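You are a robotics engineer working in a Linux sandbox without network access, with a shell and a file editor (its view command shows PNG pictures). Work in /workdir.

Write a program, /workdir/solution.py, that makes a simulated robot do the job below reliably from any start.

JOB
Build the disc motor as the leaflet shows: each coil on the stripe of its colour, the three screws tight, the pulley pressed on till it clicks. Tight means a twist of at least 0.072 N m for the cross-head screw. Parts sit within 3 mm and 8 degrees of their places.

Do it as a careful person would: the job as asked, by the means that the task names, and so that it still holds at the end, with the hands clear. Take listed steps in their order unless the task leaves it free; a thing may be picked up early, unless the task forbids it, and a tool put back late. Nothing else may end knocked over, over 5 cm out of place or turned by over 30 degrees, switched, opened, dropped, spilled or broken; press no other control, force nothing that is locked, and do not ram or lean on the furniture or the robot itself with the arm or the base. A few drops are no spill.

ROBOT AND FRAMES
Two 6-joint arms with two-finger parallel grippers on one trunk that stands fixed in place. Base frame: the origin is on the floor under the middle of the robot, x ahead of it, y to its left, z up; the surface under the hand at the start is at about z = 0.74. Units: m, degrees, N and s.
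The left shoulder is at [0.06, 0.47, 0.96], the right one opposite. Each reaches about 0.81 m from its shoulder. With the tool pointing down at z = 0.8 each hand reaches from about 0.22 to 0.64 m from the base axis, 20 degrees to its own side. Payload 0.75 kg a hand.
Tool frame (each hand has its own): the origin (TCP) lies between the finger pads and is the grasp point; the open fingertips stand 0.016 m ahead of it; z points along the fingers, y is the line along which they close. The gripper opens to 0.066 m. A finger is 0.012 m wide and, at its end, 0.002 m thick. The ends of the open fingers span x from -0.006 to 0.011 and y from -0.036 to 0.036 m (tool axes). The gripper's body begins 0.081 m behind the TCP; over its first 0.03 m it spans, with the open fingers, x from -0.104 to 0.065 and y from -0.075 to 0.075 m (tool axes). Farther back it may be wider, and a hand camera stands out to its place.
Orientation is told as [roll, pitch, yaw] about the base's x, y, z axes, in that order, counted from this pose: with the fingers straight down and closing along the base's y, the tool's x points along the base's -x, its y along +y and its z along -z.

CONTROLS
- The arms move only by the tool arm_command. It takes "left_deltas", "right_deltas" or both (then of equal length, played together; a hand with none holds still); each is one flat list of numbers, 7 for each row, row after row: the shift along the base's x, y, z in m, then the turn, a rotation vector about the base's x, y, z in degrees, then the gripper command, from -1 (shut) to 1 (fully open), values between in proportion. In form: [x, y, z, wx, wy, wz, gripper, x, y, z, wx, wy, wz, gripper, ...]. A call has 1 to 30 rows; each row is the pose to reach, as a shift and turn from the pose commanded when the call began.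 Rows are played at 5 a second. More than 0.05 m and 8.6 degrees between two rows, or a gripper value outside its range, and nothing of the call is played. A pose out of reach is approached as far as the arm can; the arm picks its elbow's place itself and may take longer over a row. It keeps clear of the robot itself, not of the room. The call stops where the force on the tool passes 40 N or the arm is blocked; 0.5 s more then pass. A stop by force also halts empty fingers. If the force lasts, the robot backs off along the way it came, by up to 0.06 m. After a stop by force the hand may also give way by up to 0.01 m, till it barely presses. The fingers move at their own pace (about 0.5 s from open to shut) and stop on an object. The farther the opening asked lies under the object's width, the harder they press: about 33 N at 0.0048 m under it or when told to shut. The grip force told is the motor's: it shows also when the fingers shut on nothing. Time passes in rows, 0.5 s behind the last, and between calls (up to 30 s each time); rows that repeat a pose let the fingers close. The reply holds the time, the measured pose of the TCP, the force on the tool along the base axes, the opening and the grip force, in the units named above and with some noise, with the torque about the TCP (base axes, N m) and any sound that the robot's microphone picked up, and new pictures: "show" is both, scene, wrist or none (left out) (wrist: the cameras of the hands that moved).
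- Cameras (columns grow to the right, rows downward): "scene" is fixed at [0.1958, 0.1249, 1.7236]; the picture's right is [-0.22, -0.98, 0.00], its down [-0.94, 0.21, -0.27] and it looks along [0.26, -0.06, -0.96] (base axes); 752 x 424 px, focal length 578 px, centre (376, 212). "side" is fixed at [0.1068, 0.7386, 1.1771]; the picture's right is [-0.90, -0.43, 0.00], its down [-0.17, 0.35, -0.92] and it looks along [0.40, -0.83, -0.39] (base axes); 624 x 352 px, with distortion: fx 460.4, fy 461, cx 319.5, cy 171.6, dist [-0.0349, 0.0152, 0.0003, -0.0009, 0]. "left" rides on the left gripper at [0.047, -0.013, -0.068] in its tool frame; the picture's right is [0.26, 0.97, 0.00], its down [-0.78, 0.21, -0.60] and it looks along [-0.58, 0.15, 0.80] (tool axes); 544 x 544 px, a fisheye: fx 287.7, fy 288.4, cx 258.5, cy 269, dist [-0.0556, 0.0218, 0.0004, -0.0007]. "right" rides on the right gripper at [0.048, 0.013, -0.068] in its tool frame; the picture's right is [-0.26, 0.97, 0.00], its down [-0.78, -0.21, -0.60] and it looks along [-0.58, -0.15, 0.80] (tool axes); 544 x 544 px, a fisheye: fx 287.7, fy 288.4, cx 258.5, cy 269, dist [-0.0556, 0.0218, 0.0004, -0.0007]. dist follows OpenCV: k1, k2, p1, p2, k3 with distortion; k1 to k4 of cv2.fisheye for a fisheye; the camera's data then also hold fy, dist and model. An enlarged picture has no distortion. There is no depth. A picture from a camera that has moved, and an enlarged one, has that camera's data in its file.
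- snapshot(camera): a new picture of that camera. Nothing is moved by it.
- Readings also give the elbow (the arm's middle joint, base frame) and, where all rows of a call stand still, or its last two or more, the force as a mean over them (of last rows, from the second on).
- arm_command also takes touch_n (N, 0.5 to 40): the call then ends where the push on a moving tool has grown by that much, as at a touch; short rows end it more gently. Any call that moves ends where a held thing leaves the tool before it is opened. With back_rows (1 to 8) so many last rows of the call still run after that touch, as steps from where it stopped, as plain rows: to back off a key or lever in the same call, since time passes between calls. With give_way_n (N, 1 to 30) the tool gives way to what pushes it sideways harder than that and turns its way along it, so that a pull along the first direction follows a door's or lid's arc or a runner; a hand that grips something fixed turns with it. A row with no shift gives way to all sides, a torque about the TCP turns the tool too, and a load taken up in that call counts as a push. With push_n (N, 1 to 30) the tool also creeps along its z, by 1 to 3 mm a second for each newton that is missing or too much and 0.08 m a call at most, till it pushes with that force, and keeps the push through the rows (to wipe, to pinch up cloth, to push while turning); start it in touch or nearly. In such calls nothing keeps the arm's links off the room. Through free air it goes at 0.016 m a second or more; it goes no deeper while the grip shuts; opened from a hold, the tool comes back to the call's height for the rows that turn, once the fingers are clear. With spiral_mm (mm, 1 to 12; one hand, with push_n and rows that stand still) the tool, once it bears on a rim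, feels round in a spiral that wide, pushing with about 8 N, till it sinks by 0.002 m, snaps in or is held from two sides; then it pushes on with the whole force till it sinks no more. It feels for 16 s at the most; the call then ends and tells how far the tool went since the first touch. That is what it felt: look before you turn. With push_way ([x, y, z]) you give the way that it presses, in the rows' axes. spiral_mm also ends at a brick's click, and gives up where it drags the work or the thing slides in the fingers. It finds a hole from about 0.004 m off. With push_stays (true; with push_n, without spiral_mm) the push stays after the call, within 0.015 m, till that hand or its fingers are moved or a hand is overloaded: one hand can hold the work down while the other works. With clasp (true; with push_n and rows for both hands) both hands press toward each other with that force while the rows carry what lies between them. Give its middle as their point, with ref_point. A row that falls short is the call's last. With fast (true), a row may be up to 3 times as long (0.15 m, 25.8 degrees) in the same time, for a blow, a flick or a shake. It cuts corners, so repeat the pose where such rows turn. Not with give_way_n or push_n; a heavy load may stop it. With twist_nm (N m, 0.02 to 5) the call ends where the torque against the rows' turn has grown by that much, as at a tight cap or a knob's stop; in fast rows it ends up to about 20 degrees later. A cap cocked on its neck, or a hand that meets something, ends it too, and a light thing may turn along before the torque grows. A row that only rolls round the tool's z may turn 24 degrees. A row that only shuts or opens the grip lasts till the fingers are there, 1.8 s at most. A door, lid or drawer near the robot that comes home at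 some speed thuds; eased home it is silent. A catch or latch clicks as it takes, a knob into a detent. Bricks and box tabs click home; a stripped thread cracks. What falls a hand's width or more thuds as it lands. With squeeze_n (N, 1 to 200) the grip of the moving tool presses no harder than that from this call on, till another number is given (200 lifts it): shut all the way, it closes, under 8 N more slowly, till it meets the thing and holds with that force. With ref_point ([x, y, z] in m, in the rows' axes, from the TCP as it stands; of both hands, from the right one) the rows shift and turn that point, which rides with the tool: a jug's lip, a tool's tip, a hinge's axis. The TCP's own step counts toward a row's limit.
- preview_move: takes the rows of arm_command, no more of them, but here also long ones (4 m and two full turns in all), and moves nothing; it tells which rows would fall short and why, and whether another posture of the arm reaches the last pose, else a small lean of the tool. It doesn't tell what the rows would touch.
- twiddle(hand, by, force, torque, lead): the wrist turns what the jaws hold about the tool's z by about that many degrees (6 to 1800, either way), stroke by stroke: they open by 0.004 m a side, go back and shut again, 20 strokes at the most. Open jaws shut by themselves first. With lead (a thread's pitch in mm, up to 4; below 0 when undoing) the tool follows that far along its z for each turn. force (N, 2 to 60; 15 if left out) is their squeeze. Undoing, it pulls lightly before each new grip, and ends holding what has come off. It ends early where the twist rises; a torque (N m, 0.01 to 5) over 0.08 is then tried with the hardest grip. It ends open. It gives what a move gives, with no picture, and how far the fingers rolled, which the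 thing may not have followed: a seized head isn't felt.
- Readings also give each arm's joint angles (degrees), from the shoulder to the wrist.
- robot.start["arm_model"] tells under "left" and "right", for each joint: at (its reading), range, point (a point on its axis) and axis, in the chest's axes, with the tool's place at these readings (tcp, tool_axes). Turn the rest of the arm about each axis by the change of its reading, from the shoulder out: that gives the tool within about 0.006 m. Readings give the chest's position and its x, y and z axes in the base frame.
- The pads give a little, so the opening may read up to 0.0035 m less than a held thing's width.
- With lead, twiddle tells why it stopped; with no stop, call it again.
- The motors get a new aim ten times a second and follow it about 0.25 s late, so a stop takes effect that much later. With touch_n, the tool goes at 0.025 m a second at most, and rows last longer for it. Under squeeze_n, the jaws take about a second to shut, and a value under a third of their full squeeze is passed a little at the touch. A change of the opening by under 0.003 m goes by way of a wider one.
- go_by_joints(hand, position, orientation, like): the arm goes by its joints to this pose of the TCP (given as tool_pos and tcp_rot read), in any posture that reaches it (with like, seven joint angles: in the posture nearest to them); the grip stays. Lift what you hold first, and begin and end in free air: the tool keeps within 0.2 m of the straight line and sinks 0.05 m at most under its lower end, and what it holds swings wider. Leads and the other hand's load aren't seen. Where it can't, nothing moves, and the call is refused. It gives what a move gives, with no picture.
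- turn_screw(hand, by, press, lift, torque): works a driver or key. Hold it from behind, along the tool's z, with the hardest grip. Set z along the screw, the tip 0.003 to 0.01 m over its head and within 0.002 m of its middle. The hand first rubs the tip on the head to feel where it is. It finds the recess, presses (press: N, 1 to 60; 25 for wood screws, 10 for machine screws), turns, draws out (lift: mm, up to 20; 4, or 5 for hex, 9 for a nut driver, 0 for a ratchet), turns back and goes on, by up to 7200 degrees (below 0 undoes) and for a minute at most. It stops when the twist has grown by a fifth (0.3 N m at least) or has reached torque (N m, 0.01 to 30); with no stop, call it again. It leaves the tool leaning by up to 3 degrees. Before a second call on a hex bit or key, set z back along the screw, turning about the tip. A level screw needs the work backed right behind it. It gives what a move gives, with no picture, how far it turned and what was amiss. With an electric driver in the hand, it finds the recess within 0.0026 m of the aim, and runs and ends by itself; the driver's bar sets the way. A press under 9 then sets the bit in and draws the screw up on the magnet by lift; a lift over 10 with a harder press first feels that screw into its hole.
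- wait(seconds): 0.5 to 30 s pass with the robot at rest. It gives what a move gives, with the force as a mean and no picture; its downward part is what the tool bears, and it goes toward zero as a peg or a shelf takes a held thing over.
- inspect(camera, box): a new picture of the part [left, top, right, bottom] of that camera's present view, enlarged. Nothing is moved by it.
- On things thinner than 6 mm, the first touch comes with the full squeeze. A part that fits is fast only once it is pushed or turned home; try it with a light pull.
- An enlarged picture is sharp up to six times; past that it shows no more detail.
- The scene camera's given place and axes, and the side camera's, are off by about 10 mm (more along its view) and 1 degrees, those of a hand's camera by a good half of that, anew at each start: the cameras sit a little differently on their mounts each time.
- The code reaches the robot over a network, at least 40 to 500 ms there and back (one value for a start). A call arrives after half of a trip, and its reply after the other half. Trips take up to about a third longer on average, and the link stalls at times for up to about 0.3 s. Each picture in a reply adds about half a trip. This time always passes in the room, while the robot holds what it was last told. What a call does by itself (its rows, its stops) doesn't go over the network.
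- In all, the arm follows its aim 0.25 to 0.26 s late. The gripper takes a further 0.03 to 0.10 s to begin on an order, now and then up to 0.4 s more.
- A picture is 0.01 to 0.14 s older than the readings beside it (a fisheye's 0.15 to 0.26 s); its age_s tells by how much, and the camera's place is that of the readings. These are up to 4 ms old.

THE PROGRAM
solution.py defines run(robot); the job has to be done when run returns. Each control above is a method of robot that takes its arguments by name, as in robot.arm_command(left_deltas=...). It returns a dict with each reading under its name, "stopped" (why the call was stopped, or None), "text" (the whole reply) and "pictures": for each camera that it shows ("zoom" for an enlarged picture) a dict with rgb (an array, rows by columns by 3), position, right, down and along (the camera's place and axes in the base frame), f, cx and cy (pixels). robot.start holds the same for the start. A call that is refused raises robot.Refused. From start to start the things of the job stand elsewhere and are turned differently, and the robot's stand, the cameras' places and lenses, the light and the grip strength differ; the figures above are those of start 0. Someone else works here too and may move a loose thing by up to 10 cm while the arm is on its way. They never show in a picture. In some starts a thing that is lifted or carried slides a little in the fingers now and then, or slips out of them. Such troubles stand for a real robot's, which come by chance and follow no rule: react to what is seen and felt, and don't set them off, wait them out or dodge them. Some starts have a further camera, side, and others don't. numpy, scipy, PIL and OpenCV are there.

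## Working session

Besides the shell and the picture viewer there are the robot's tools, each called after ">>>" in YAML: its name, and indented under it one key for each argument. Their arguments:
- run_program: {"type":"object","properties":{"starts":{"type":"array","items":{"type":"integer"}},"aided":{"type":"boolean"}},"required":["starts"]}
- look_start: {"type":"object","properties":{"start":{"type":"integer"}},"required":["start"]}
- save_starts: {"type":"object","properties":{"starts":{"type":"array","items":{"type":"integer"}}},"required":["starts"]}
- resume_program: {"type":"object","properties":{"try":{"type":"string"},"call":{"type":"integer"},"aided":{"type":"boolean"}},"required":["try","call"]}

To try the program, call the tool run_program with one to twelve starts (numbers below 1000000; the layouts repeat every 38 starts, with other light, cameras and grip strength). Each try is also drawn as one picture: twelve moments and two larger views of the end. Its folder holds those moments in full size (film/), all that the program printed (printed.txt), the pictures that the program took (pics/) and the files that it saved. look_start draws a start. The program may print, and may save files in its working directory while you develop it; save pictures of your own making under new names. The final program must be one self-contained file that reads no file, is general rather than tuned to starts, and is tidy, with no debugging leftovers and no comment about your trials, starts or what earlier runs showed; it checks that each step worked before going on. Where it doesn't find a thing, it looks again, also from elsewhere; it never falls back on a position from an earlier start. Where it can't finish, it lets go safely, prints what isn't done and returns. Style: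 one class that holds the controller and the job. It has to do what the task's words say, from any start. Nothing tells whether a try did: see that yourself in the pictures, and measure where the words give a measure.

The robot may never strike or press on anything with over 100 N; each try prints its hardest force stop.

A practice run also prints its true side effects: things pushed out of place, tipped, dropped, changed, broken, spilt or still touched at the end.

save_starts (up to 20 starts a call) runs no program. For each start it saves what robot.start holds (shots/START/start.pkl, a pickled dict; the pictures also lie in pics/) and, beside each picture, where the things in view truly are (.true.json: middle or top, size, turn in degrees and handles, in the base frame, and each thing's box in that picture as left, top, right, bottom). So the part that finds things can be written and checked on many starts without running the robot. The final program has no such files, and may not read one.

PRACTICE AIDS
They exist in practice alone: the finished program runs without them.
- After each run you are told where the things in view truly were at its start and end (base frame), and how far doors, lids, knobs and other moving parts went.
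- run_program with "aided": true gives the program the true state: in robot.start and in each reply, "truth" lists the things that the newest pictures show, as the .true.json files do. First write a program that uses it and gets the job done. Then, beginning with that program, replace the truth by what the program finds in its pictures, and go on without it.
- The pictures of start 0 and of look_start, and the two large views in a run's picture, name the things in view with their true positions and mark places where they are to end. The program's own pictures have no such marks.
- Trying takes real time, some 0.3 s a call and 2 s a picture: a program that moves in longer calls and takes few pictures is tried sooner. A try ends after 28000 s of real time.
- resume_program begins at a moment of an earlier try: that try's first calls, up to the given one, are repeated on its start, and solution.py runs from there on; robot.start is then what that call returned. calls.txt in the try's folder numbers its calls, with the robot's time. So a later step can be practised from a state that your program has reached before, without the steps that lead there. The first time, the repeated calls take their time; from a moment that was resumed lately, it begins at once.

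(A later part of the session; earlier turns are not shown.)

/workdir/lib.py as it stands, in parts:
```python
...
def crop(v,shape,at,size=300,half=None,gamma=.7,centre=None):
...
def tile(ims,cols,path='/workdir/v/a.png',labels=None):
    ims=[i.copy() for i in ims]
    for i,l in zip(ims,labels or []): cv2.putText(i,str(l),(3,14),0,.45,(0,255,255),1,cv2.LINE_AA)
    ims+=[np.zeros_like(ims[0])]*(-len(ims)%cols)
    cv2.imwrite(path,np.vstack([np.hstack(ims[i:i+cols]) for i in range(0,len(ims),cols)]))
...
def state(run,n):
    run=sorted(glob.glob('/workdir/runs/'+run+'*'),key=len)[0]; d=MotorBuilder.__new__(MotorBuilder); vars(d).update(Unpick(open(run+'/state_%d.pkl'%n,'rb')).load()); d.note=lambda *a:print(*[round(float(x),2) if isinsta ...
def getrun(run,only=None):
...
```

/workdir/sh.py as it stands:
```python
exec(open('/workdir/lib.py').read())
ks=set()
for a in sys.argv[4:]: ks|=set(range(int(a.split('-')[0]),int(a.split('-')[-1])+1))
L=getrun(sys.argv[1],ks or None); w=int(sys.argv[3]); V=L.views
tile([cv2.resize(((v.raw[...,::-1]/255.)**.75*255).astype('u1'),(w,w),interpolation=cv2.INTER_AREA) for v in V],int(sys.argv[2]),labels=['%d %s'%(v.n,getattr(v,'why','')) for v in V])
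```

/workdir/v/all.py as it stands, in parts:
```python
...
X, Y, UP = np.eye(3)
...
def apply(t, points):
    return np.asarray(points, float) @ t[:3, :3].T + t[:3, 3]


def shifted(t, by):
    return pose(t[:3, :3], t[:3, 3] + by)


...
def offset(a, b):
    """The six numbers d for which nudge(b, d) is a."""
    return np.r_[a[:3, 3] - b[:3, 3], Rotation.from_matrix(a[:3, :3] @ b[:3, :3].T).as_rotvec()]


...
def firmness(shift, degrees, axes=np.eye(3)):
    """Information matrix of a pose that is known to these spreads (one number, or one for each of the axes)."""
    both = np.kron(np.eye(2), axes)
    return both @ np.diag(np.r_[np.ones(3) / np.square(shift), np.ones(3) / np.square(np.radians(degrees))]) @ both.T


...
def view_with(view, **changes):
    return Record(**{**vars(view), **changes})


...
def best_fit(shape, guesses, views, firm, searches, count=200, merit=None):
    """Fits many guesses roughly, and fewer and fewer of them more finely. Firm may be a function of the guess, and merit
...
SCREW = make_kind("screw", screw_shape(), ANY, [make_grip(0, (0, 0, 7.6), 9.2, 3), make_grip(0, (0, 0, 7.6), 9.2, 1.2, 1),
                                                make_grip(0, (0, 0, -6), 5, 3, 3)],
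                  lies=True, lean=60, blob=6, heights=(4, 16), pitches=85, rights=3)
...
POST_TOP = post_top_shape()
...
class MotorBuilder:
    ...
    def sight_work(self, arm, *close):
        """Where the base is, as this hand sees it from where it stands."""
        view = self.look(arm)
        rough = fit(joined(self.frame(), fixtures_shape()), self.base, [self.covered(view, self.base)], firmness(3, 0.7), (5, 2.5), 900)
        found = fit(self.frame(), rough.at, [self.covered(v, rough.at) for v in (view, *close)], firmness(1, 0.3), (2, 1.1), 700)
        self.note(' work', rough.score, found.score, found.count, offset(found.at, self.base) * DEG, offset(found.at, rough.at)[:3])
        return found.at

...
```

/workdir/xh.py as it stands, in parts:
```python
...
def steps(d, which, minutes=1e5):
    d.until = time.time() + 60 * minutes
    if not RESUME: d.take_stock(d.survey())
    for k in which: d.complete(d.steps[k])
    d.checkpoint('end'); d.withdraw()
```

```bash
cd /workdir && cat src/d_kit.py && cat src/n_look.py | head -60
```

```text
# ---------------------------------------------------------------------------------------------------- the kit

TABLE, BOARD = 740.0, 749.0
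POSTS, CORES = (0, 120, 240), (30, 90, 150, 210, 270, 330)


def finger_shape(gap, whole=False):
    """Both fingers in the tool's frame: their straight ends, or all that they may hide."""
    rings = [(-17.5, 17.3, 4.5, 21.7, -28), (-1.5, 8.5, 0.05, 1.8, 16.1), (3, 3, 1, 1, 16.1)]
    if whole:
        rings = [(-38, 30, 7, 33, -84), (-27, 33, 5, 32, -50)] + [(-20, 20, 3.5, 23.5, -28), (-2.3, 9.3, -0.4, 2.4, 16.7),
                                                                  (3, 3, 1, 1, 16.7)]
    return joined(*(loft([oblong(x0, x1, *sorted([side * (gap / 2 + y0), side * (gap / 2 + y1)]), z)
                          for x0, x1, y0, y1, z in rings], DARK, (0,)) for side in (-1, 1)))


def base_shape(stripes=(ANY,) * 6):
    pieces = [lathe([(75, 0), (74.7, 12), (16.2, 12), (15.2, 11), (15.2, 7), (6.9, 7), (6.9, 0)], PLAIN, 64, quiet=(0, 6))]
    for way in POSTS:
        pieces.append(lathe([(7, 12), (7, 60), (4.75, 60), (4.75, 62.4), (4.15, 63), (2.7, 63), (2.7, 50)], PLAIN, 20,
                            polar(64, way), (2, 3, 6)))
    for way, paint in zip(CORES, stripes):
        core = loft([oblong(38 - h, 38 + h, -h, h, z) for h, z in ((3.7, 12), (3.7, 28), (2.5, 30.3), (0, 30.3))], ANY)
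        pieces.append(placed(joined(core, mark(oblong(27, 72, -8, 8, 12.15), paint, PLAIN)), spun(way)))
    return joined(*pieces)


def coil_shape(paint):
    def flange(z, bevel=0.0):
        return ring(13.94 - bevel, z, 24, half=(13 - bevel, 11.93 - bevel))
    bore = [ring(9, z, 24, half=(4.13, 4.13)) for z in (9.28, -9.28)]
    rings = bore + [flange(-9.28, 0.4), flange(-8.88), flange(-8.1), ring(10, -8.1, 24), ring(10, 8.1, 24), flange(8.1),
                    flange(8.88), flange(9.28, 0.4)] + bore[:1]
    hole = oblong(-4.13, 4.13, -4.13, 4.13, 9.45)
    strip = joined(mark(oblong(-11.83, 11.83, -5.22, 5.22, 9.43), PLAIN, paint), surface([hole[[0, 1, 2]], hole[[0, 2, 3]]]))
    return joined(loft(rings, [paint] * 5 + [WIRE] + [paint] * 3 + [ANY], (0, 2, 3, 4, 5, 6, 7, 8, 9)), strip)


def bearing_shape():
    half = [(4.96, 4), (5.44, 4.5), (7.85, 4.5), (12.4, 4.5), (14.4, 4.5), (15, 3.9)]
    paints = [ANY, ANY, DARK, ANY, ANY]
    return lathe(half[:1] + [(r, -z) for r, z in half] + half[::-1], [ANY] + paints + [ANY] + paints[::-1])


def sleeve_shape():
    half = [(5.12, 5.9), (5.75, 6.55), (8.6, 6.55), (9, 6.15)]
    return lathe(half[:1] + [(r, -z) for r, z in half] + half[::-1], BRASS, 24)


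def pulley_shape():
    half = [(4, 8), (16, 8), (16, 5), (13.2, 1.2)]
    return lathe(half[:1] + [(r, -z) for r, z in half] + half[::-1], ORANGE)


def screw_shape():
    return lathe([(0, -10), (2.05, -10), (2.55, -9.5), (2.55, 5.9), (4.68, 5.9), (4.68, 8.3), (4.43, 9.4), (3.79, 10), (3.02, 10),
                  (0, 7)], ANY, 24, quiet=(0, 2, 3, 5, 6, 9))


def head_shape():
    return lathe([(0, 5.9), (4.68, 5.9), (4.68, 8.3), (4.43, 9.4), (3.79, 10), (3.02, 10), (0, 7)], ANY, 24, quiet=(0, 2, 3, 6))


def rotor_shape():
    shaft = lathe([(0, -31), (3.2, -31), (4.2, -30), (4.2, -22), (8, -22), (8, -4), (50, -4), (50, 0), (10.7, 0),
                   (10.7, 11.4), (4.2, 11.4), (4.2, 34.4), (3.8, 34.9), (3.8, 52), (2.8, 53), (0, 53)],
                  [ANY] * 5 + [DARK] * 3 + [ANY] * 7, 40, quiet=(0, 15))
    return joined(shaft, *(lathe([(9.1, 0), (9.1, 1), (0, 1)], ANY, 16, polar(38.1, 45 * k)) for k in range(8)))


def lug_shape():
    """One of the plate's arms, from the underside of its hole."""
    ways = np.r_[np.linspace(-131, 131, 20), 160, 200]
    hole, mouth, rim = (np.array([polar(radius, way) for way in ways]) for radius in (3, 3.41, 10.56))
    rim[-2:] = (-45, 7.97, 0), (-45, -7.97, 0)
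    return loft([hole + 5.5 * UP, hole + 3.2 * UP, rim + 0.01 * UP, rim + 5.9 * UP, mouth + 5.9 * UP, hole + 5.5 * UP], PLAIN, (0, 5))


def plate_shape():
    hub = lathe([(10.5, 3), (10.5, 0), (21.9, 0), (21.9, 9.9), (15.8, 9.9), (15.2, 9.2), (15.2, 3), (10.5, 3)], PLAIN,
                quiet=(0, 5, 6))
    return joined(hub, *(placed(lug_shape(), spun(way, polar(64, way))) for way in POSTS))


def post_top_shape():
    """A post with the plate's arm on it."""
    return joined(lug_shape(), lathe([(7.04, -48), (7.04, 0)], PLAIN, 20, quiet=(0, 1)),
                  lathe([(4, 3), (2.77, 3), (2.77, -5)], ANY, 20, quiet=(0, 2)))


def driver_shape():
    """The screwdriver, tip down, from the middle of its length. Its blades lie along x and y."""
    way = ring(1, 0)
    squarish = way / (abs(way) ** 2.72).sum(1, keepdims=True) ** (1 / 2.72) * (1.05, 1, 1)
    shaft = [way * r + UP * z for r, z in ((0, -46.4), (1, -46.4), (3, -42.7), (3, -31.5), (3, -3.2))]
    handle = [squarish * r + UP * z for r, z in ((11.6, -3.2), (13.1, -1.2), (12.2, 3.8), (12.2, 7.4), (13.5, 11), (15.3, 17),
                                                 (15.95, 25), (16, 39.3), (15.2, 42.3), (9.7, 45.9), (0, 47.9))]
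    return loft(shaft + handle, [ANY, DARK, DARK, ANY] + [RED] * 4 + [DARK] * 4 + [RED] * 3, (0, 1, 2, 5, 6, 7, 9, 10, 11, 13, 14, 15))


BOARD_EDGES = (-170, 110, -285, 285)  # in the frame of the base


def board_shape():
    x0, x1, y0, y1 = BOARD_EDGES
    return loft([oblong(x0, x1, y0, y1, TABLE - BOARD), oblong(x0, x1, y0, y1, 0), oblong(0, 0, 0, 0, 0)], [ANY, PLAIN])


def fixtures_shape():
    """What stands on the board: the base's nest, and the pegs and holders of the parts and of the screwdriver."""
    pegs = [(*polar(82.6, way)[:2], 6.5, 10.7) for way in (60, -60, 150, -150)]
    pegs += [(-87.1, y, 4.5, 10.6) for y in (-16.6, 16.6)] + [(-130, 50, 3.8, 7.6), (-130, -10, 2.8, 7.6)]
    pegs += [(-125, y, 8, 8) for y in (-83, -115, -147)] + [(x, y, 3.6, 9.5) for x in (10, 65) for y in (136, 187.5, 239)]
    pegs += [(x, 115, r, z) for x in (-65, -125) for r, z in ((9, 7.5), (4, 14))] + [(25, -190, 14, 14), (25, -190, 9.5, 19)]
    pegs += [(-90, 214.5, 17, 16.5), (-115, -235, 14.2, 44.8)]
    return joined(block(-95, -74, -11.5, 11.5, 0, 10), *(lathe([(r, 0), (r, z), (0, z)], ANY, 16, (x, y)) for x, y, r, z in pegs))


def leaflet_shape():
    """The leaflet on its stand, from the middle of its foot."""
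    return loft([oblong(-3, 160, -214, 214, 0), oblong(-3, 160, -214, 214, 7), oblong(146, 160, -214, 214, 272),
                 oblong(150, 150, 0, 0, 272)], ANY)


def off_board(base, points):
    """How far points lie outside the board's outline; below zero, inside it."""
    x0, x1, y0, y1 = BOARD_EDGES
    p = apply(inv(base), points)
    return np.maximum(np.maximum(x0 - p[..., 0], p[..., 0] - x1), np.maximum(y0 - p[..., 1], p[..., 1] - y1))


def ground(base, points, margin=0.0):
    return np.where(off_board(base, points) < margin, BOARD, TABLE)


    # ------------------------------------------------------------------------------------------------ looking

    def look(self, arm, point=None, radius=None):
        """A picture from the hand's camera; with a point, one enlarged to that radius around it."""
        if point is None:
            picture = self.call("snapshot", camera=arm.hand)["pictures"][arm.hand]
        else:
            whole = make_view(self.robot.start["pictures"][arm.hand], 1)
            whole.at = tool_of(arm) @ true_camera(arm)
            half = int(np.clip(whole.focal[0] * radius / np.linalg.norm(point - whole.at[:3, 3]), 46, 170))
            u, v = np.clip(project(whole, point), half, whole.size - half).astype(int).tolist()
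            picture = self.call("inspect", camera=arm.hand, box=[u - half, v - half, u + half, v + half])["pictures"]["zoom"]
        view = make_view(picture, arm.white)
        read = shifted(arm.read, view.told[:3, 3] - apply(arm.read, arm.camera[:3, 3]))
        view.arm, view.q, view.gap, view.lens = arm, joints(arm, read), arm.gap, inv(read @ arm.camera) @ view.told
        return register(arm, view)

    def viewpoint(self, arm, point, distance, taste):
        """A pose from which the hand's camera has a point in plain sight, the best by taste(tool, joints)."""
        sight = true_camera(arm)[:3, 3] + unit((-0.22, -0.004 * arm.camera[1, 3], 1)) * distance
        options = []
        for aside, tilt, spin in product((0, -35, 35), range(-10, 70, 10), range(-150, 180, 30)):
            rot = tool_axes(heading(point - arm.shoulder) + aside, tilt, spin)
            tool = pose(rot, point - rot @ sight)
            q = joints_for(arm, tool)
            if freedom(q) > 5:
                options.append((strain(q) / 2 + taste(tool, q), tool))
        obstacles = self.obstacles([arm.held])
        for _, tool in sorted(options, key=lambda option: option[0]):
            if self.room(arm, tool, obstacles, OPEN) > 18:
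                return tool
        return None

    def sight_fingers(self, arm, view):
        found = fit(finger_shape(view.gap), view.tool, [view_with(view, screens=np.zeros((0, 3, 3)))], firmness(8, 1),
                    (3, 1.5, 0.8) if any(s.q is None for s in arm.sightings) else (12, 7, 4, 2, 0.8), 300)
        if found.score > 0.45:
            arm.sightings.append(sighting(view, found, np.eye(4), firmness(0.3, 0.4)))
        return found

    def sight_base(self, arm, view, guess=None):
        """Fits the base and its board in a view, and learns the arm's errors from that."""
        shape, firm = base_shape(self.stripes), firmness(15, 4)
        found = fit(shape, self.base if guess is None else guess, [view], firm, (18, 9, 4, 2), 300)
        if found.score < 0.55 and span(view.at[:3, 3], self.base[:3, 3]) < 260:
            other = find_base(view)
            near = span(other.at[:3, 3], self.base[:3, 3]) < 60 and angle(other.at[:3, 0], self.base[:3, 0]) < 15
            found = other if near and other.score > found.score else found
        arm.sightings = [s for s in arm.sightings if s.q is not view.q]
        self.note('base', arm.hand, found.score, found.count, offset(found.at, self.base) * DEG)
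        if found.score > 0.45 and found.count > 120:
            found = fit(joined(shape, board_shape()), found.at, [view], firm, (4, 1.5), 900)
            arm.sightings.append(sighting(view, found, self.base, firmness(0.3, 0.15), view.q))
        calibrate(arm)

    def furnish(self, shape, step):
        """Takes note of something that stays where it is."""
        self.furniture, self.fixed = np.r_[self.furniture, shape.faces], np.r_[self.fixed, dots(shape, step)]

    def find_board(self):
```

```bash
cd /workdir && python3 sh.py 031_start1 4 330 79-95 && cp v/a.png v/b.png && python3 sh.py 031_start22 4 330 80-108
```

```text
(no output)
```

View /workdir/v/b.png

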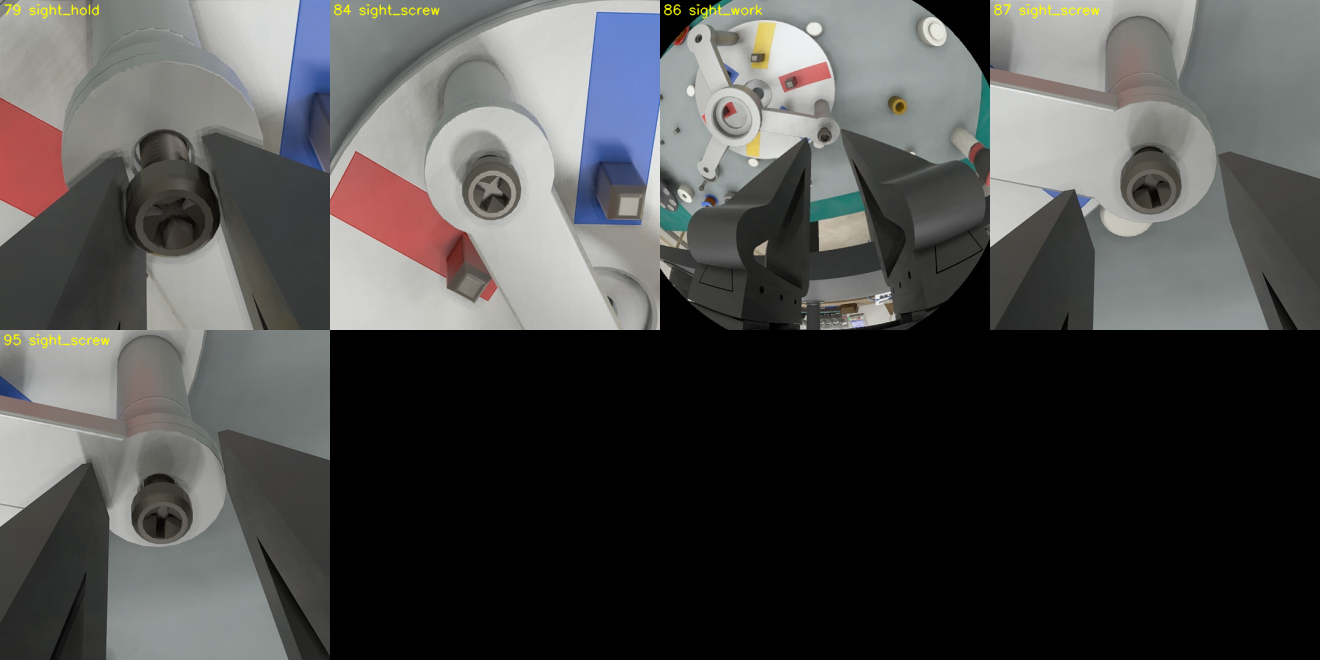

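View /workdir/v/a.png

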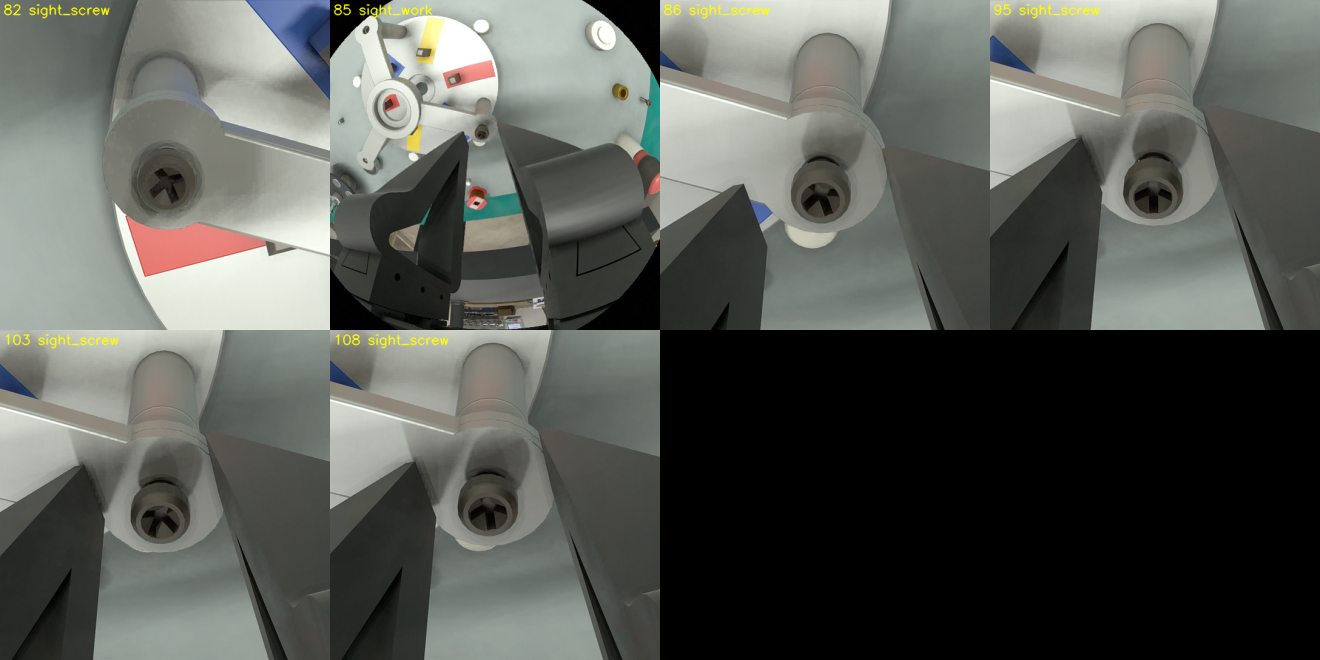

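```bash
cd /workdir && cat src/b_view.py
```

```text
# ---------------------------------------------------------------------------------------------------- pictures

ANY, RED, YELLOW, BLUE, ORANGE, BRASS, DARK, WIRE, PLAIN, GREEN = range(10)


def make_view(picture, white):
    """A picture with its lens, the told place of its camera and the believed one. White is the board's colour."""
    u, _, vt = np.linalg.svd(np.c_[picture["right"], picture["down"], picture["along"]])
    told = pose(u @ vt, np.array(picture["position"]) * 1000)
    rgb = np.array(picture["rgb"], np.float32)
    return Record(rgb=cv2.GaussianBlur(rgb, (0, 0), 0.8), told=told, at=told, white=white, screens=np.zeros((0, 3, 3)),
                  focal=np.array([picture["f"], picture.get("fy", picture["f"])], float),
                  centre=np.array([picture["cx"], picture["cy"]], float) - 0.5, size=np.array(rgb.shape[1::-1]),
                  fisheye=picture.get("model") == "fisheye", dist=np.r_[picture.get("dist", []), np.zeros(4)][:4])


def view_with(view, **changes):
    return Record(**{**vars(view), **changes})


def bend(view, r):
    k, square = view.dist, r * r
    return r * (1 + square * (k[0] + square * (k[1] + square * (k[2] + square * k[3])))) if view.fisheye else r


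def project(view, points):
    c = (np.asarray(points, float) - view.at[:3, 3]) @ view.at[:3, :3]
    side = np.maximum(np.hypot(c[..., 0], c[..., 1]), 1e-9)
    r = np.arctan2(side, c[..., 2]) if view.fisheye else side / np.maximum(c[..., 2], 1e-3)
    return c[..., :2] * (bend(view, np.minimum(r, 1.8)) / side)[..., None] * view.focal + view.centre


def rays(view, pixels):
    q = (np.asarray(pixels, float) - view.centre) / view.focal
    r = seen = np.maximum(np.linalg.norm(q, axis=-1), 1e-9)
    for _ in range(5):
        r = r * seen / bend(view, r)
    theta = r if view.fisheye else np.arctan(r)
    return np.concatenate([q * (np.sin(theta) / seen)[..., None], np.cos(theta)[..., None]], -1) @ view.at[:3, :3].T


def on_level(view, pixels, z):
    d = rays(view, pixels)
    return view.at[:3, 3] + d * ((z - view.at[2, 3]) / np.minimum(d[..., 2], -1e-3))[..., None]


def in_frame(view, pixels, margin=4):
    inside = np.all((pixels >= margin) & (pixels <= view.size - 1 - margin), axis=-1)
    if view.fisheye:
        inside &= np.linalg.norm(pixels - view.centre, axis=-1) < view.focal[0] - margin
    return inside


def sample(image, pixels):
    """The image's values at a two-dimensional array of pixels."""
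    return cv2.remap(image, np.asarray(pixels, np.float32), None, cv2.INTER_LINEAR, borderMode=cv2.BORDER_REPLICATE)


def suits(rgb, paint):
    """How well colours (1 is the board's grey) suit a paint, from 0 to 1."""
    r, g, b = rgb[..., 0], rgb[..., 1], rgb[..., 2]
    top = np.maximum(np.maximum(r, g), b) + 0.05
    if paint == RED:
        return ramp((r - g) / top, 0.2, 0.42) * ramp((g - b) / top, 0.22, 0.1)
    if paint == YELLOW:
        return ramp((g - b) / top, 0.15, 0.4) * ramp(g / (r + 0.02), 0.62, 0.72) * ramp(r / (g + 0.02), 0.8, 0.95)
    if paint == BLUE:
        return ramp((b - g) / top, 0.12, 0.3) * ramp((b - r) / top, 0.2, 0.4)
    if paint == ORANGE:
        return ramp((r - g) / top, 0.22, 0.36) * ramp((g - b) / top, 0.12, 0.22)
    if paint == BRASS:
        return ramp((g - b) / top, 0.15, 0.35)
    if paint == DARK:
        return ramp(top, 0.95, 0.65) * ramp((g - r) / top, 0.45, 0.25)
    if paint == WIRE:
        return ramp((g - b) / top, 0.05, 0.2) * ramp((r - g) / top, 0.05, 0.22)
    if paint == PLAIN:
        return ramp((top - np.minimum(np.minimum(r, g), b)) / top, 0.42, 0.25)
    if paint == GREEN:
        return ramp((g - r) / top, 0.3, 0.5) * ramp((b - r) / top, 0.2, 0.4) * ramp((b - g) / top, 0.25, 0.1)
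    return np.ones_like(r)


# ---------------------------------------------------------------------------------------------------- shapes


def ring(radius, z, n=32, at=(0, 0), half=(99, 99)):
    """Points on a level circle, cut off by a rectangle of the given half sizes."""
    a = np.arange(n) * 2 * np.pi / n
    way = np.c_[np.cos(a), np.sin(a)]
    reach = np.minimum(radius, (np.array(half) / np.maximum(abs(way), 1e-9)).min(1))
    return np.c_[at[:2] + reach[:, None] * way, np.full(n, float(z))]


def oblong(x0, x1, y0, y1, z):
    return np.array([[x0, y0, z], [x1, y0, z], [x1, y1, z], [x0, y1, z]], float)


def surface(faces=(), paint=ANY):
    """A shape: painted triangles, and edges with the normals and paints of the faces on their two sides."""
    faces = np.reshape(faces, (-1, 3, 3))
    faces = faces[np.linalg.norm(np.cross(faces[:, 1] - faces[:, 0], faces[:, 2] - faces[:, 0]), axis=1) > 1e-6]
    return Record(faces=faces, paint=np.full(len(faces), paint), ends=np.zeros((0, 2, 3)), normals=np.zeros((0, 2, 3)),
                  sides=np.zeros((0, 2), int), sharp=np.zeros(0, bool))


def edges(a, b, normals, sides, sharp):
    keep, out = np.linalg.norm(a - b, axis=1) > 1e-6, surface()
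    out.ends, out.normals = np.stack([a, b], 1)[keep], np.stack(normals, 1)[keep]
    out.sides, out.sharp = np.tile(sides, (keep.sum(), 1)), np.broadcast_to(sharp, keep.shape)[keep]
    return out


def joined(*shapes):
    return Record(**{key: np.concatenate([getattr(s, key) for s in shapes]) for key in vars(shapes[0])})


def placed(shape, t):
    return Record(**{**vars(shape), "faces": apply(t, shape.faces), "ends": apply(t, shape.ends),
                     "normals": shape.normals @ t[:3, :3].T})


def loft(rings, paints, quiet=()):
    """Rings run anticlockwise, from the underside round the outside to the top; quiet ones show only in outline."""
    v = np.array(rings, float)
    w = np.roll(v, -1, axis=1)
    normal = unit(np.cross(w[1:] - v[:-1], v[1:] - w[:-1]))
    paints, pieces = np.broadcast_to(paints, len(v) - 1), []
    for k, paint in enumerate(paints):
        pieces.append(surface([np.stack([v[k], w[k], w[k + 1]], 1), np.stack([v[k], w[k + 1], v[k + 1]], 1)], paint))
        before = np.roll(normal[k], 1, axis=0)
        crease = (before * normal[k]).sum(1)
        if crease.min() < 0.99999:
            pieces.append(edges(v[k], v[k + 1], (before, normal[k]), (paint, paint), crease < 0.5))
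    for k in range(len(v)):
        lo, hi = max(k - 1, 0), min(k, len(v) - 2)
        pieces.append(edges(v[k], w[k], (normal[hi], normal[lo]), (paints[hi], paints[lo]), k not in quiet))
    return joined(*pieces)


def lathe(profile, paints, n=32, at=(0, 0), quiet=(0,)):
    return loft([ring(r, z, n, at) for r, z in profile], paints, quiet)


def block(x0, x1, y0, y1, z0, z1, paint=ANY):
    x, y = (x0 + x1) / 2, (y0 + y1) / 2
    return loft([oblong(x, x, y, y, z0), oblong(x0, x1, y0, y1, z0), oblong(x0, x1, y0, y1, z1), oblong(x, x, y, y, z1)],
                paint)


def mark(v, paint, around):
    """A flat four-cornered mark on a surface that faces up."""
    up = np.tile(UP, (4, 1))
    return joined(surface([v[[0, 1, 2]], v[[0, 2, 3]]], paint), edges(v, np.roll(v, -1, 0), (up, up), (paint, around), True))


def outline(shape, eye, step):
    """Points about a step apart on the edges that an eye may see, as edge numbers and shares of their length."""
    sight = unit(eye - shape.ends.mean(1))
    facing = np.einsum("ikj,ij->ik", shape.normals, sight)
    used = np.flatnonzero((facing[:, 0] * facing[:, 1] < 0) | (shape.sharp & (facing.min(1) > 0.08)))
    length = np.linalg.norm(np.cross(shape.ends[used, 1] - shape.ends[used, 0], sight[used]), axis=1)
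    run = np.r_[0, np.cumsum(length)]
    marks = np.arange(step / 2, run[-1], step)
    k = np.searchsorted(run, marks) - 1
    return used[k], (marks - run[k]) / length[k]


def cast(faces, eye, ways):
    """For each ray from the eye, the distance to the first face that it meets, and that face's number."""
    a, b, c = (faces[:, k] - eye for k in range(3))
    normal = np.cross(b - a, c - a)
    level = (a * normal).sum(1)
    front = np.flatnonzero(level < 0)
    a, b, c, normal, level = a[front], b[front], c[front], normal[front], level[front]
    inside = np.ones((len(ways), len(front)), bool)
    for p, q in ((a, b), (b, c), (c, a)):
        inside &= ways.astype(np.float32) @ unit(np.cross(p, q)).T.astype(np.float32) <= 1e-7
    i, j = np.nonzero(inside)
    reach = level[j] / np.minimum((ways[i] * normal[j]).sum(1), -1e-12)
    order = np.argsort(-reach)
    far, hit = np.full(len(ways), np.inf), np.zeros(len(ways), int)
    far[i[order]], hit[i[order]] = reach[order], front[j[order]]
    return far, hit


def unhidden(faces, eye, points):
    far = np.linalg.norm(points - eye, axis=1)
    return cast(faces, eye, (points - eye) / far[:, None])[0] > far - 0.6


# ---------------------------------------------------------------------------------------------------- fitting


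def trace(shape, at, view, search, count):
    """Points on the edges of a shape as a view should show them, each with the steps in colour found across it."""
    eye = apply(inv(at), view.at[:3, 3])
    edge, share = outline(shape, eye, 0.5)
    along = shape.ends[edge, 1] - shape.ends[edge, 0]
    local = shape.ends[edge, 0] + share[:, None] * along
    pixels = project(view, apply(at, local))
    keep = np.flatnonzero(in_frame(view, pixels))
    keep = keep[np.linspace(0, len(keep) - 1, min(len(keep), int(1.6 * count))).astype(int)]
    keep = keep[unhidden(np.r_[shape.faces, apply(inv(at), view.screens)], eye, local[keep])]
    if len(keep) < 8:
        return None
    edge, local, pixels = edge[keep], local[keep], pixels[keep]
    along = unit(project(view, apply(at, local + 0.05 * unit(along[keep]))) - pixels)
    across = np.c_[along[:, 1], -along[:, 0]]
    steps = np.arange(-search - 4, search + 5)
    grid = pixels[:, None] + steps[None, :, None] * across[:, None]
    profile = sum(sample(view.rgb, grid + k * along[:, None]) for k in (-1.5, 0, 1.5)) / 3
    slope = (profile[:, 2:] - profile[:, :-2]) / np.sqrt((profile[:, 1:-1].mean(2, keepdims=True) + 25) / 125)
    grey = slope.mean(2)
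    step = np.sqrt(grey ** 2 + 2 * ((slope - grey[..., None]) ** 2).mean(2))
    left, mid, right = step[:, 2:-4], step[:, 3:-3], step[:, 4:-2]
    peak = (mid >= left) & (mid > right)
    found = steps[4:-4] + np.where(peak, 0.5 * (left - right) / np.minimum(left - 2 * mid + right, -1e-6), 0)
    strength = np.where(peak, mid ** 2 / (mid ** 2 + 64), 0)
    sides = np.where(np.einsum("ikj,ij->ik", shape.normals[edge], eye - local) > 0, shape.sides[edge], ANY)
    odds = np.ones_like(strength)
    for k, part in enumerate((profile[:, 7:-1], profile[:, 1:-7])):
        for paint in set(sides[:, k]) - {ANY}:
            odds[sides[:, k] == paint] *= suits(part[sides[:, k] == paint] / view.white, paint)
    return Record(view=view, edge=edge, share=share[keep], local=local, pixels=pixels, across=across, found=found,
                  search=search, strength=strength * (0.15 + 0.85 * odds))


def pulls(traced, at, spread):
    """How strongly each step in colour draws its point when the shape is at this pose, and how far off it is."""
    moved = ((project(traced.view, apply(at, traced.local)) - traced.pixels) * traced.across).sum(1)
    miss = traced.found - moved[:, None]
    return traced.strength * np.exp(-0.5 * (miss / spread) ** 2), miss


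def slopes(traced, at):
    points = apply(at, traced.local)
    moved = project(traced.view, points + 0.01 * np.r_[np.zeros((1, 3)), np.eye(3)][:, None])
    d = ((moved[1:] - moved[0]) * traced.across).sum(2).T * 100
    return np.c_[d, np.cross(points - at[:3, 3], d)]


def fit(shape, guess, views, firm, searches, count=200, prior=None):
    """The pose at which a shape's edges lie on those in the views, held by a prior. Searches tells, pass by pass,
    how many mm from the guess they are looked for."""
    at, prior = guess, guess if prior is None else prior
    for search in searches:
        traces = [trace(shape, at, view, int(np.clip(search * view.focal[0] / np.linalg.norm(at[:3, 3] - view.at[:3, 3]), 3, 60)),
                        count) for view in views]
        traces = [t for t in traces if t]
        if not traces:
            return Record(at=guess, score=0.0, count=0, info=np.zeros((6, 6)))
        rates = [slopes(t, at) for t in traces]
        for share in np.geomspace(1 / 2, 1 / 7, 6):
            info, push = np.zeros((6, 6)), np.zeros(6)
            for traced, rate in zip(traces, rates):
                spread = max(0.8, traced.search * share)
                pull, miss = pulls(traced, at, spread)
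                total = pull.sum(1)
                weighted = rate.T / (total + 0.15) * min(1.0, 120 / len(total)) / spread ** 2
                info += weighted * total @ rate
                push += weighted @ (pull * miss).sum(1)
            at = nudge(at, np.linalg.solve(info + firm, push + firm @ offset(prior, at)))
    support = np.concatenate([pulls(t, at, max(1.0, t.search / 7))[0].max(1) for t in traces])
    return Record(at=at, score=support.mean(), count=len(support), info=info)


def likeness(shape, at, view):
    """How well the colours in a view suit a shape's paints inside its outline, and stop there."""
    pixels = project(view, apply(at, shape.faces[:, 0]))
    middle, half = (pixels.max(0) + pixels.min(0)) / 2, np.ptp(pixels, axis=0) * 0.6
    pixels = middle + half * grid_of(np.linspace(-1, 1, 20), np.linspace(-1, 1, 20), 0)[..., :2]
    rgb, ways = sample(view.rgb, pixels).reshape(-1, 3) / view.white, rays(view, pixels).reshape(-1, 3)
    far, hit = cast(apply(at, shape.faces), view.at[:3, 3], ways)
    seen = cast(view.screens, view.at[:3, 3], ways)[0] >= np.minimum(far, np.linalg.norm(at[:3, 3] - view.at[:3, 3]))
    good, count = 0.0, 10.0
    for paint in set(shape.paint) - {ANY}:
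        inside, suited = seen & np.isfinite(far) & (shape.paint[hit] == paint), suits(rgb, paint)
        good += suited[inside].sum()
        count += inside.sum() + suited[seen & np.isinf(far)].sum() * (paint not in (PLAIN, DARK))
    return good / count


def best_fit(shape, guesses, views, firm, searches, count=200, merit=None):
    """Fits many guesses roughly, and fewer and fewer of them more finely. Firm may be a function of the guess, and merit
    gives a fit its score where the edges alone shouldn't."""
    tries = [Record(prior=guess, at=guess, firm=firm(guess) if callable(firm) else firm) for guess in guesses]
    for search in searches:
        rough = count if search == searches[-1] else count // 2
        for one in tries:
            vars(one).update(vars(fit(shape, one.at, views, one.firm, (search,), rough, one.prior)))
            one.score = merit(one) if merit and views else one.score
        tries = sorted(tries, key=lambda one: -one.score)[:max(2, len(tries) // 2)]
    return tries[0]
```

```bash
cd /workdir && cat src/e_set.py && ls runs/031_start1/ runs/031_start22
```

```text
# ---------------------------------------------------------------------------------------------------- the parts


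FLIP = pose(turn(X, 180))


def make_grip(way, point, width, depth, cost=0.0):
    """The fingers close on a point of a part, along its y turned by way, and their tips reach that deep past it. A point
    under the part's middle is taken from below."""
    down = FINGERS_DOWN if point[2] > 0 else np.eye(3)
    return Record(at=pose(turn(UP, way) @ down, point), width=width, depth=depth, cost=cost)


def end_grips(height, width, *depths):
    return [make_grip(0, (0, 0, side * height), width, depth, k) for side in (1, -1) for k, depth in enumerate(depths)]


def holding(grip, pitch, slant=0):
    """The tool's pose in the part's frame, pitched about the line along which the fingers close. The part comes round
    from a slant of that line as they shut."""
    return grip.at @ pose(turn(X, slant) @ turn(Y, pitch)) @ pose(None, UP * grip.depth - TIP)


def make_kind(name, shape, paint, grips, **traits):
    """A kind of part. It fits its place again after a turn by period (0: by any angle) and, if it flips, upside down.
    It shows as a blob of some radius at one of some heights, in its homes or loose; it may lean, lie, and be spun in ways
    that look different. Let go at a tilt of up to rights, it falls upright."""
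    corners = shape.faces.reshape(-1, 3)
    usual = dict(period=0, flips=False, lies=False, lean=28, spins=(0,), heights=(9,), homes=(), sure=0.42, pitches=60, rights=33)
    return Record(name=name, shape=shape, paint=paint, grips=grips, dots=dots(shape, 2.5), foot=corners[:, 2].min(),
                  hull=hull(np.unique(corners.round(2), axis=0)), top=corners[:, 2].max(),
                  radius=np.linalg.norm(corners, axis=1).max(), **{**usual, **traits})


COIL_GRIPS = [make_grip(way, (0, 0, height), width, 8, cost) for height in (8.6, -8.6)
              for way, width, cost in ((0, 23.8, 0), (90, 26, 0.3), (50, 27.9, 1.5), (130, 27.9, 1.5))]
COILS = {paint: make_kind(name + " coil", coil_shape(paint), paint, COIL_GRIPS, period=180, lies=True, spins=(0, 45, 90, 135),
                          blob=13, heights=(12,)) for paint, name in ((RED, "red"), (YELLOW, "yellow"), (BLUE, "blue"))}
BEARING = make_kind("bearing", bearing_shape(), ANY, end_grips(2.5, 30, 2.5, 1), flips=True, lean=18, blob=15,
                    homes=[spun(0, (x, 115, 12)) for x in (-65, -125)], pitches=45)
SLEEVE = make_kind("sleeve", sleeve_shape(), BRASS, end_grips(1.5, 18, 3.5), flips=True, lies=True, blob=9)
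PULLEY = make_kind("pulley", pulley_shape(), ORANGE, end_grips(6.5, 32, 7), flips=True, lies=True, blob=16, heights=(13,))
SCREW = make_kind("screw", screw_shape(), ANY, [make_grip(0, (0, 0, 7.6), 9.2, 3), make_grip(0, (0, 0, 7.6), 9.2, 1.2, 1),
                                                make_grip(0, (0, 0, -6), 5, 3, 3)],
                  lies=True, lean=60, blob=6, heights=(4, 16), pitches=85, rights=3)
ROTOR = make_kind("rotor", rotor_shape(), DARK, [make_grip(0, (0, 0, 44), 7.6, 6)], lean=24, spins=(0, 22), blob=50,
                  heights=(31,), homes=[spun(0, (-90, 214.5, 38))], pitches=55, rights=3)
PLATE = make_kind("plate", plate_shape(), ANY, [make_grip(way, (38, 0, 2.7), 15.8, 4) for way in (0, 180)], period=120, lean=7,
                  spins=range(0, 120, 20), blob=30, heights=(7,), homes=[spun(0, (25, -190, 14))], sure=0.3, pitches=45, rights=8)
DRIVER = make_kind("screwdriver", driver_shape(), ANY, [make_grip(way, (0, 0, 28), width, 10, cost) for way, width, cost in
                                                       ((0, 32.2, 0), (90, 35.5, 1), (45, 36.5, 5), (135, 36.5, 5))],
                   period=180, lean=4, blob=17, heights=(90,), homes=[spun(9.5, (-115, -235, 48))], rights=3)
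POST_TOP = post_top_shape()
KIT = [DRIVER, ROTOR, PLATE, BEARING, BEARING, PULLEY, *COILS.values(), *COILS.values(), SLEEVE, SCREW, SCREW, SCREW]


def make_slot(name, kind, seat, entry, until, hover=12):
    """A part's place in the base's frame. The part enters it entry higher, is brought to hover over that, and may be let
    go until higher than its place."""
    return Record(name=name, kind=kind, seat=seat, entry=entry, until=until, hover=hover, thing=None, cross=None, fast=False)


HOLDER = make_slot("the screwdriver", DRIVER, DRIVER.homes[0], 43, 10)


def leaflet_steps(stripes):
    """The places of the parts, step by step."""
    return [[make_slot("the lower bearing", BEARING, spun(0, UP * 11.5), 5, 3)],
            [make_slot("the %s at %d degrees" % (COILS[paint].name, way), COILS[paint], spun(way + 90, polar(38, way, 21.3)), 18.3, 5)
             for way, paint in zip(CORES, stripes)],
            [make_slot("the rotor", ROTOR, spun(0, UP * 38.3), 9, 2)],
            [make_slot("the sleeve", SLEEVE, spun(0, UP * 56.2), 41.6, 12)],
            [make_slot("the plate", PLATE, spun(0, UP * 60), 3, 1, 33)],
            [make_slot("the screw at %d degrees" % way, SCREW, spun(0, polar(64, way, 60)), 15.9, 9) for way in POSTS],
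            [make_slot("the upper bearing", BEARING, spun(0, UP * 67.5), 28.3, 5)],
            [make_slot("the pulley", PULLEY, spun(0, UP * 83.5), 15.8, 3)]]


def right_way_up(kind, at, up=UP):
    return at @ FLIP if kind.flips and at[:3, 2] @ up < 0 else at


def turns(kind):
    return range(0, 360, kind.period or 15)


def lined_up(kind, seat, at):
    """Of the poses in which a part fits a seat, the one that is turned least from its present pose."""
    local = inv(seat) @ at
    yaw = heading(swing(local[:3, 2], UP) @ local[:3, 0])
    return seat @ spun(yaw - wrap(yaw, kind.period) if kind.period else yaw)


def resting(base, kind, rot, point):
    """The pose, with these axes and over this point, in which a part touches the board or the table."""
    corners = kind.hull.corners @ rot.T + (point[0], point[1], 0)
    return pose(rot, (point[0], point[1], (ground(base, corners) - corners[:, 2]).max()))


def flattened(at):
    """The nearest pose in which a part stands or lies flat."""
    axis = at[:3, 2]
    return pose(swing(axis, axis * (UP if abs(axis[2]) > 0.7 else (1, 1, 0))) @ at[:3, :3], at[:3, 3])


def settled(base, kind, at):
    """The pose that a part falls into when it is let go on the ground."""
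    return resting(base, kind, flattened(right_way_up(kind, at))[:3, :3], at[:3, 3])


def misfit(kind, at, seat):
    """How high a part is over its seat, how far beside it, and by how many degrees it is turned from it."""
    d = offset(at, lined_up(kind, seat, at))
    return d[2], math.hypot(d[0], d[1]), math.degrees(np.linalg.norm(d[3:]))


runs/031_start1/:
calls.txt
film
film.png
log.pkl
notes.txt
pic0.pkl
pics
printed.txt
solution.py
state_37.pkl
state_56.pkl
state_84.pkl

runs/031_start22:
calls.txt
film
film.png
log.pkl
notes.txt
pic0.pkl
pics
printed.txt
solution.py
state_37.pkl
state_56.pkl
state_82.pkl
```

```bash
cd /workdir && cat > v/q2.py <<'E'
exec(open('/workdir/lib.py').read())
ims=[];lab=[]
for r,ns,st in (('031_start1',(84,86,87,95),84),('031_start22',(82,85,86,95,108,137),82),('031_start2',None,None)):
    R=getrun(r,ns)
    if ns is None:
        st=max(int(f.split('_')[-1][:-4]) for f in glob.glob(R.dir+'/state_*')); R.views=[v for v in R.views if v.n>=st][:4]
    d=state(r,st); slot=d.steps[5][2]; base=d.base
    for v in R.views:
        if v.why=='sight_work':
            d.look=lambda *a:v
            base=d.sight_work(v.arm); continue
        at=base@slot.seat
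        guesses = [shifted(at, (x, y, 0)) for x, y in product((-2, 0, 2), repeat=2)]
        vv=view_with(v, screens=np.r_[v.screens, apply(shifted(at,UP*3), SCREW.shape.faces)])
        found = best_fit(POST_TOP, guesses, [vv], firmness((1.5, 1.5, 0.4), 0.3), (1.5, 1, 0.7), 400)
        print(r,v.n,found.score,offset(found.at,at)[:3])
        ims.append(crop(vv,POST_TOP,found.at,420,half=v.size[0]*.4,centre=at[:3,3])); lab.append('%s %d'%(r,v.n))
tile(ims,4,labels=lab)
E
python3 v/q2.py
```

```text
031_start1 84 0.2972501196314039 [ 0.14  0.2  -0.53]
 work 0.74 0.73 620 [ 0.   -0.24  0.47  0.07 -0.43 -0.1 ] [ 0.02 -0.01  0.05]
031_start1 87 0.31625632913550483 [-0.14 -0.15 -0.23]
031_start1 95 0.330466628596375 [-0.81 -0.63 -0.34]
031_start22 82 0.33734107741645425 [-0.84  0.61 -0.3 ]
 work 0.71 0.73 621 [-0.08 -0.3   0.19 -0.13 -0.1  -0.39] [-0.02 -0.03  0.04]
031_start22 86 0.2965214201227303 [-0.3  -0.17 -0.43]
031_start22 95 0.2927372917783056 [-0.03 -0.86 -0.34]
031_start22 108 0.23107355113061803 [ 1.72 -0.42 -0.55]
031_start22 137 0.26974746472563804 [ 0.35 -0.32 -0.29]
031_start2 81 0.3122759377916638 [ 0.49  0.37 -0.46]
 work 0.75 0.75 618 [-0.57  0.74 -0.03 -0.45 -0.09 -0.03] [ 0.01 -0.    0.01]
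031_start2 84 0.3337076844579561 [ 0.19  0.   -0.26]
031_start2 92 0.2955369869437659 [-0.23 -0.13 -0.41]
```

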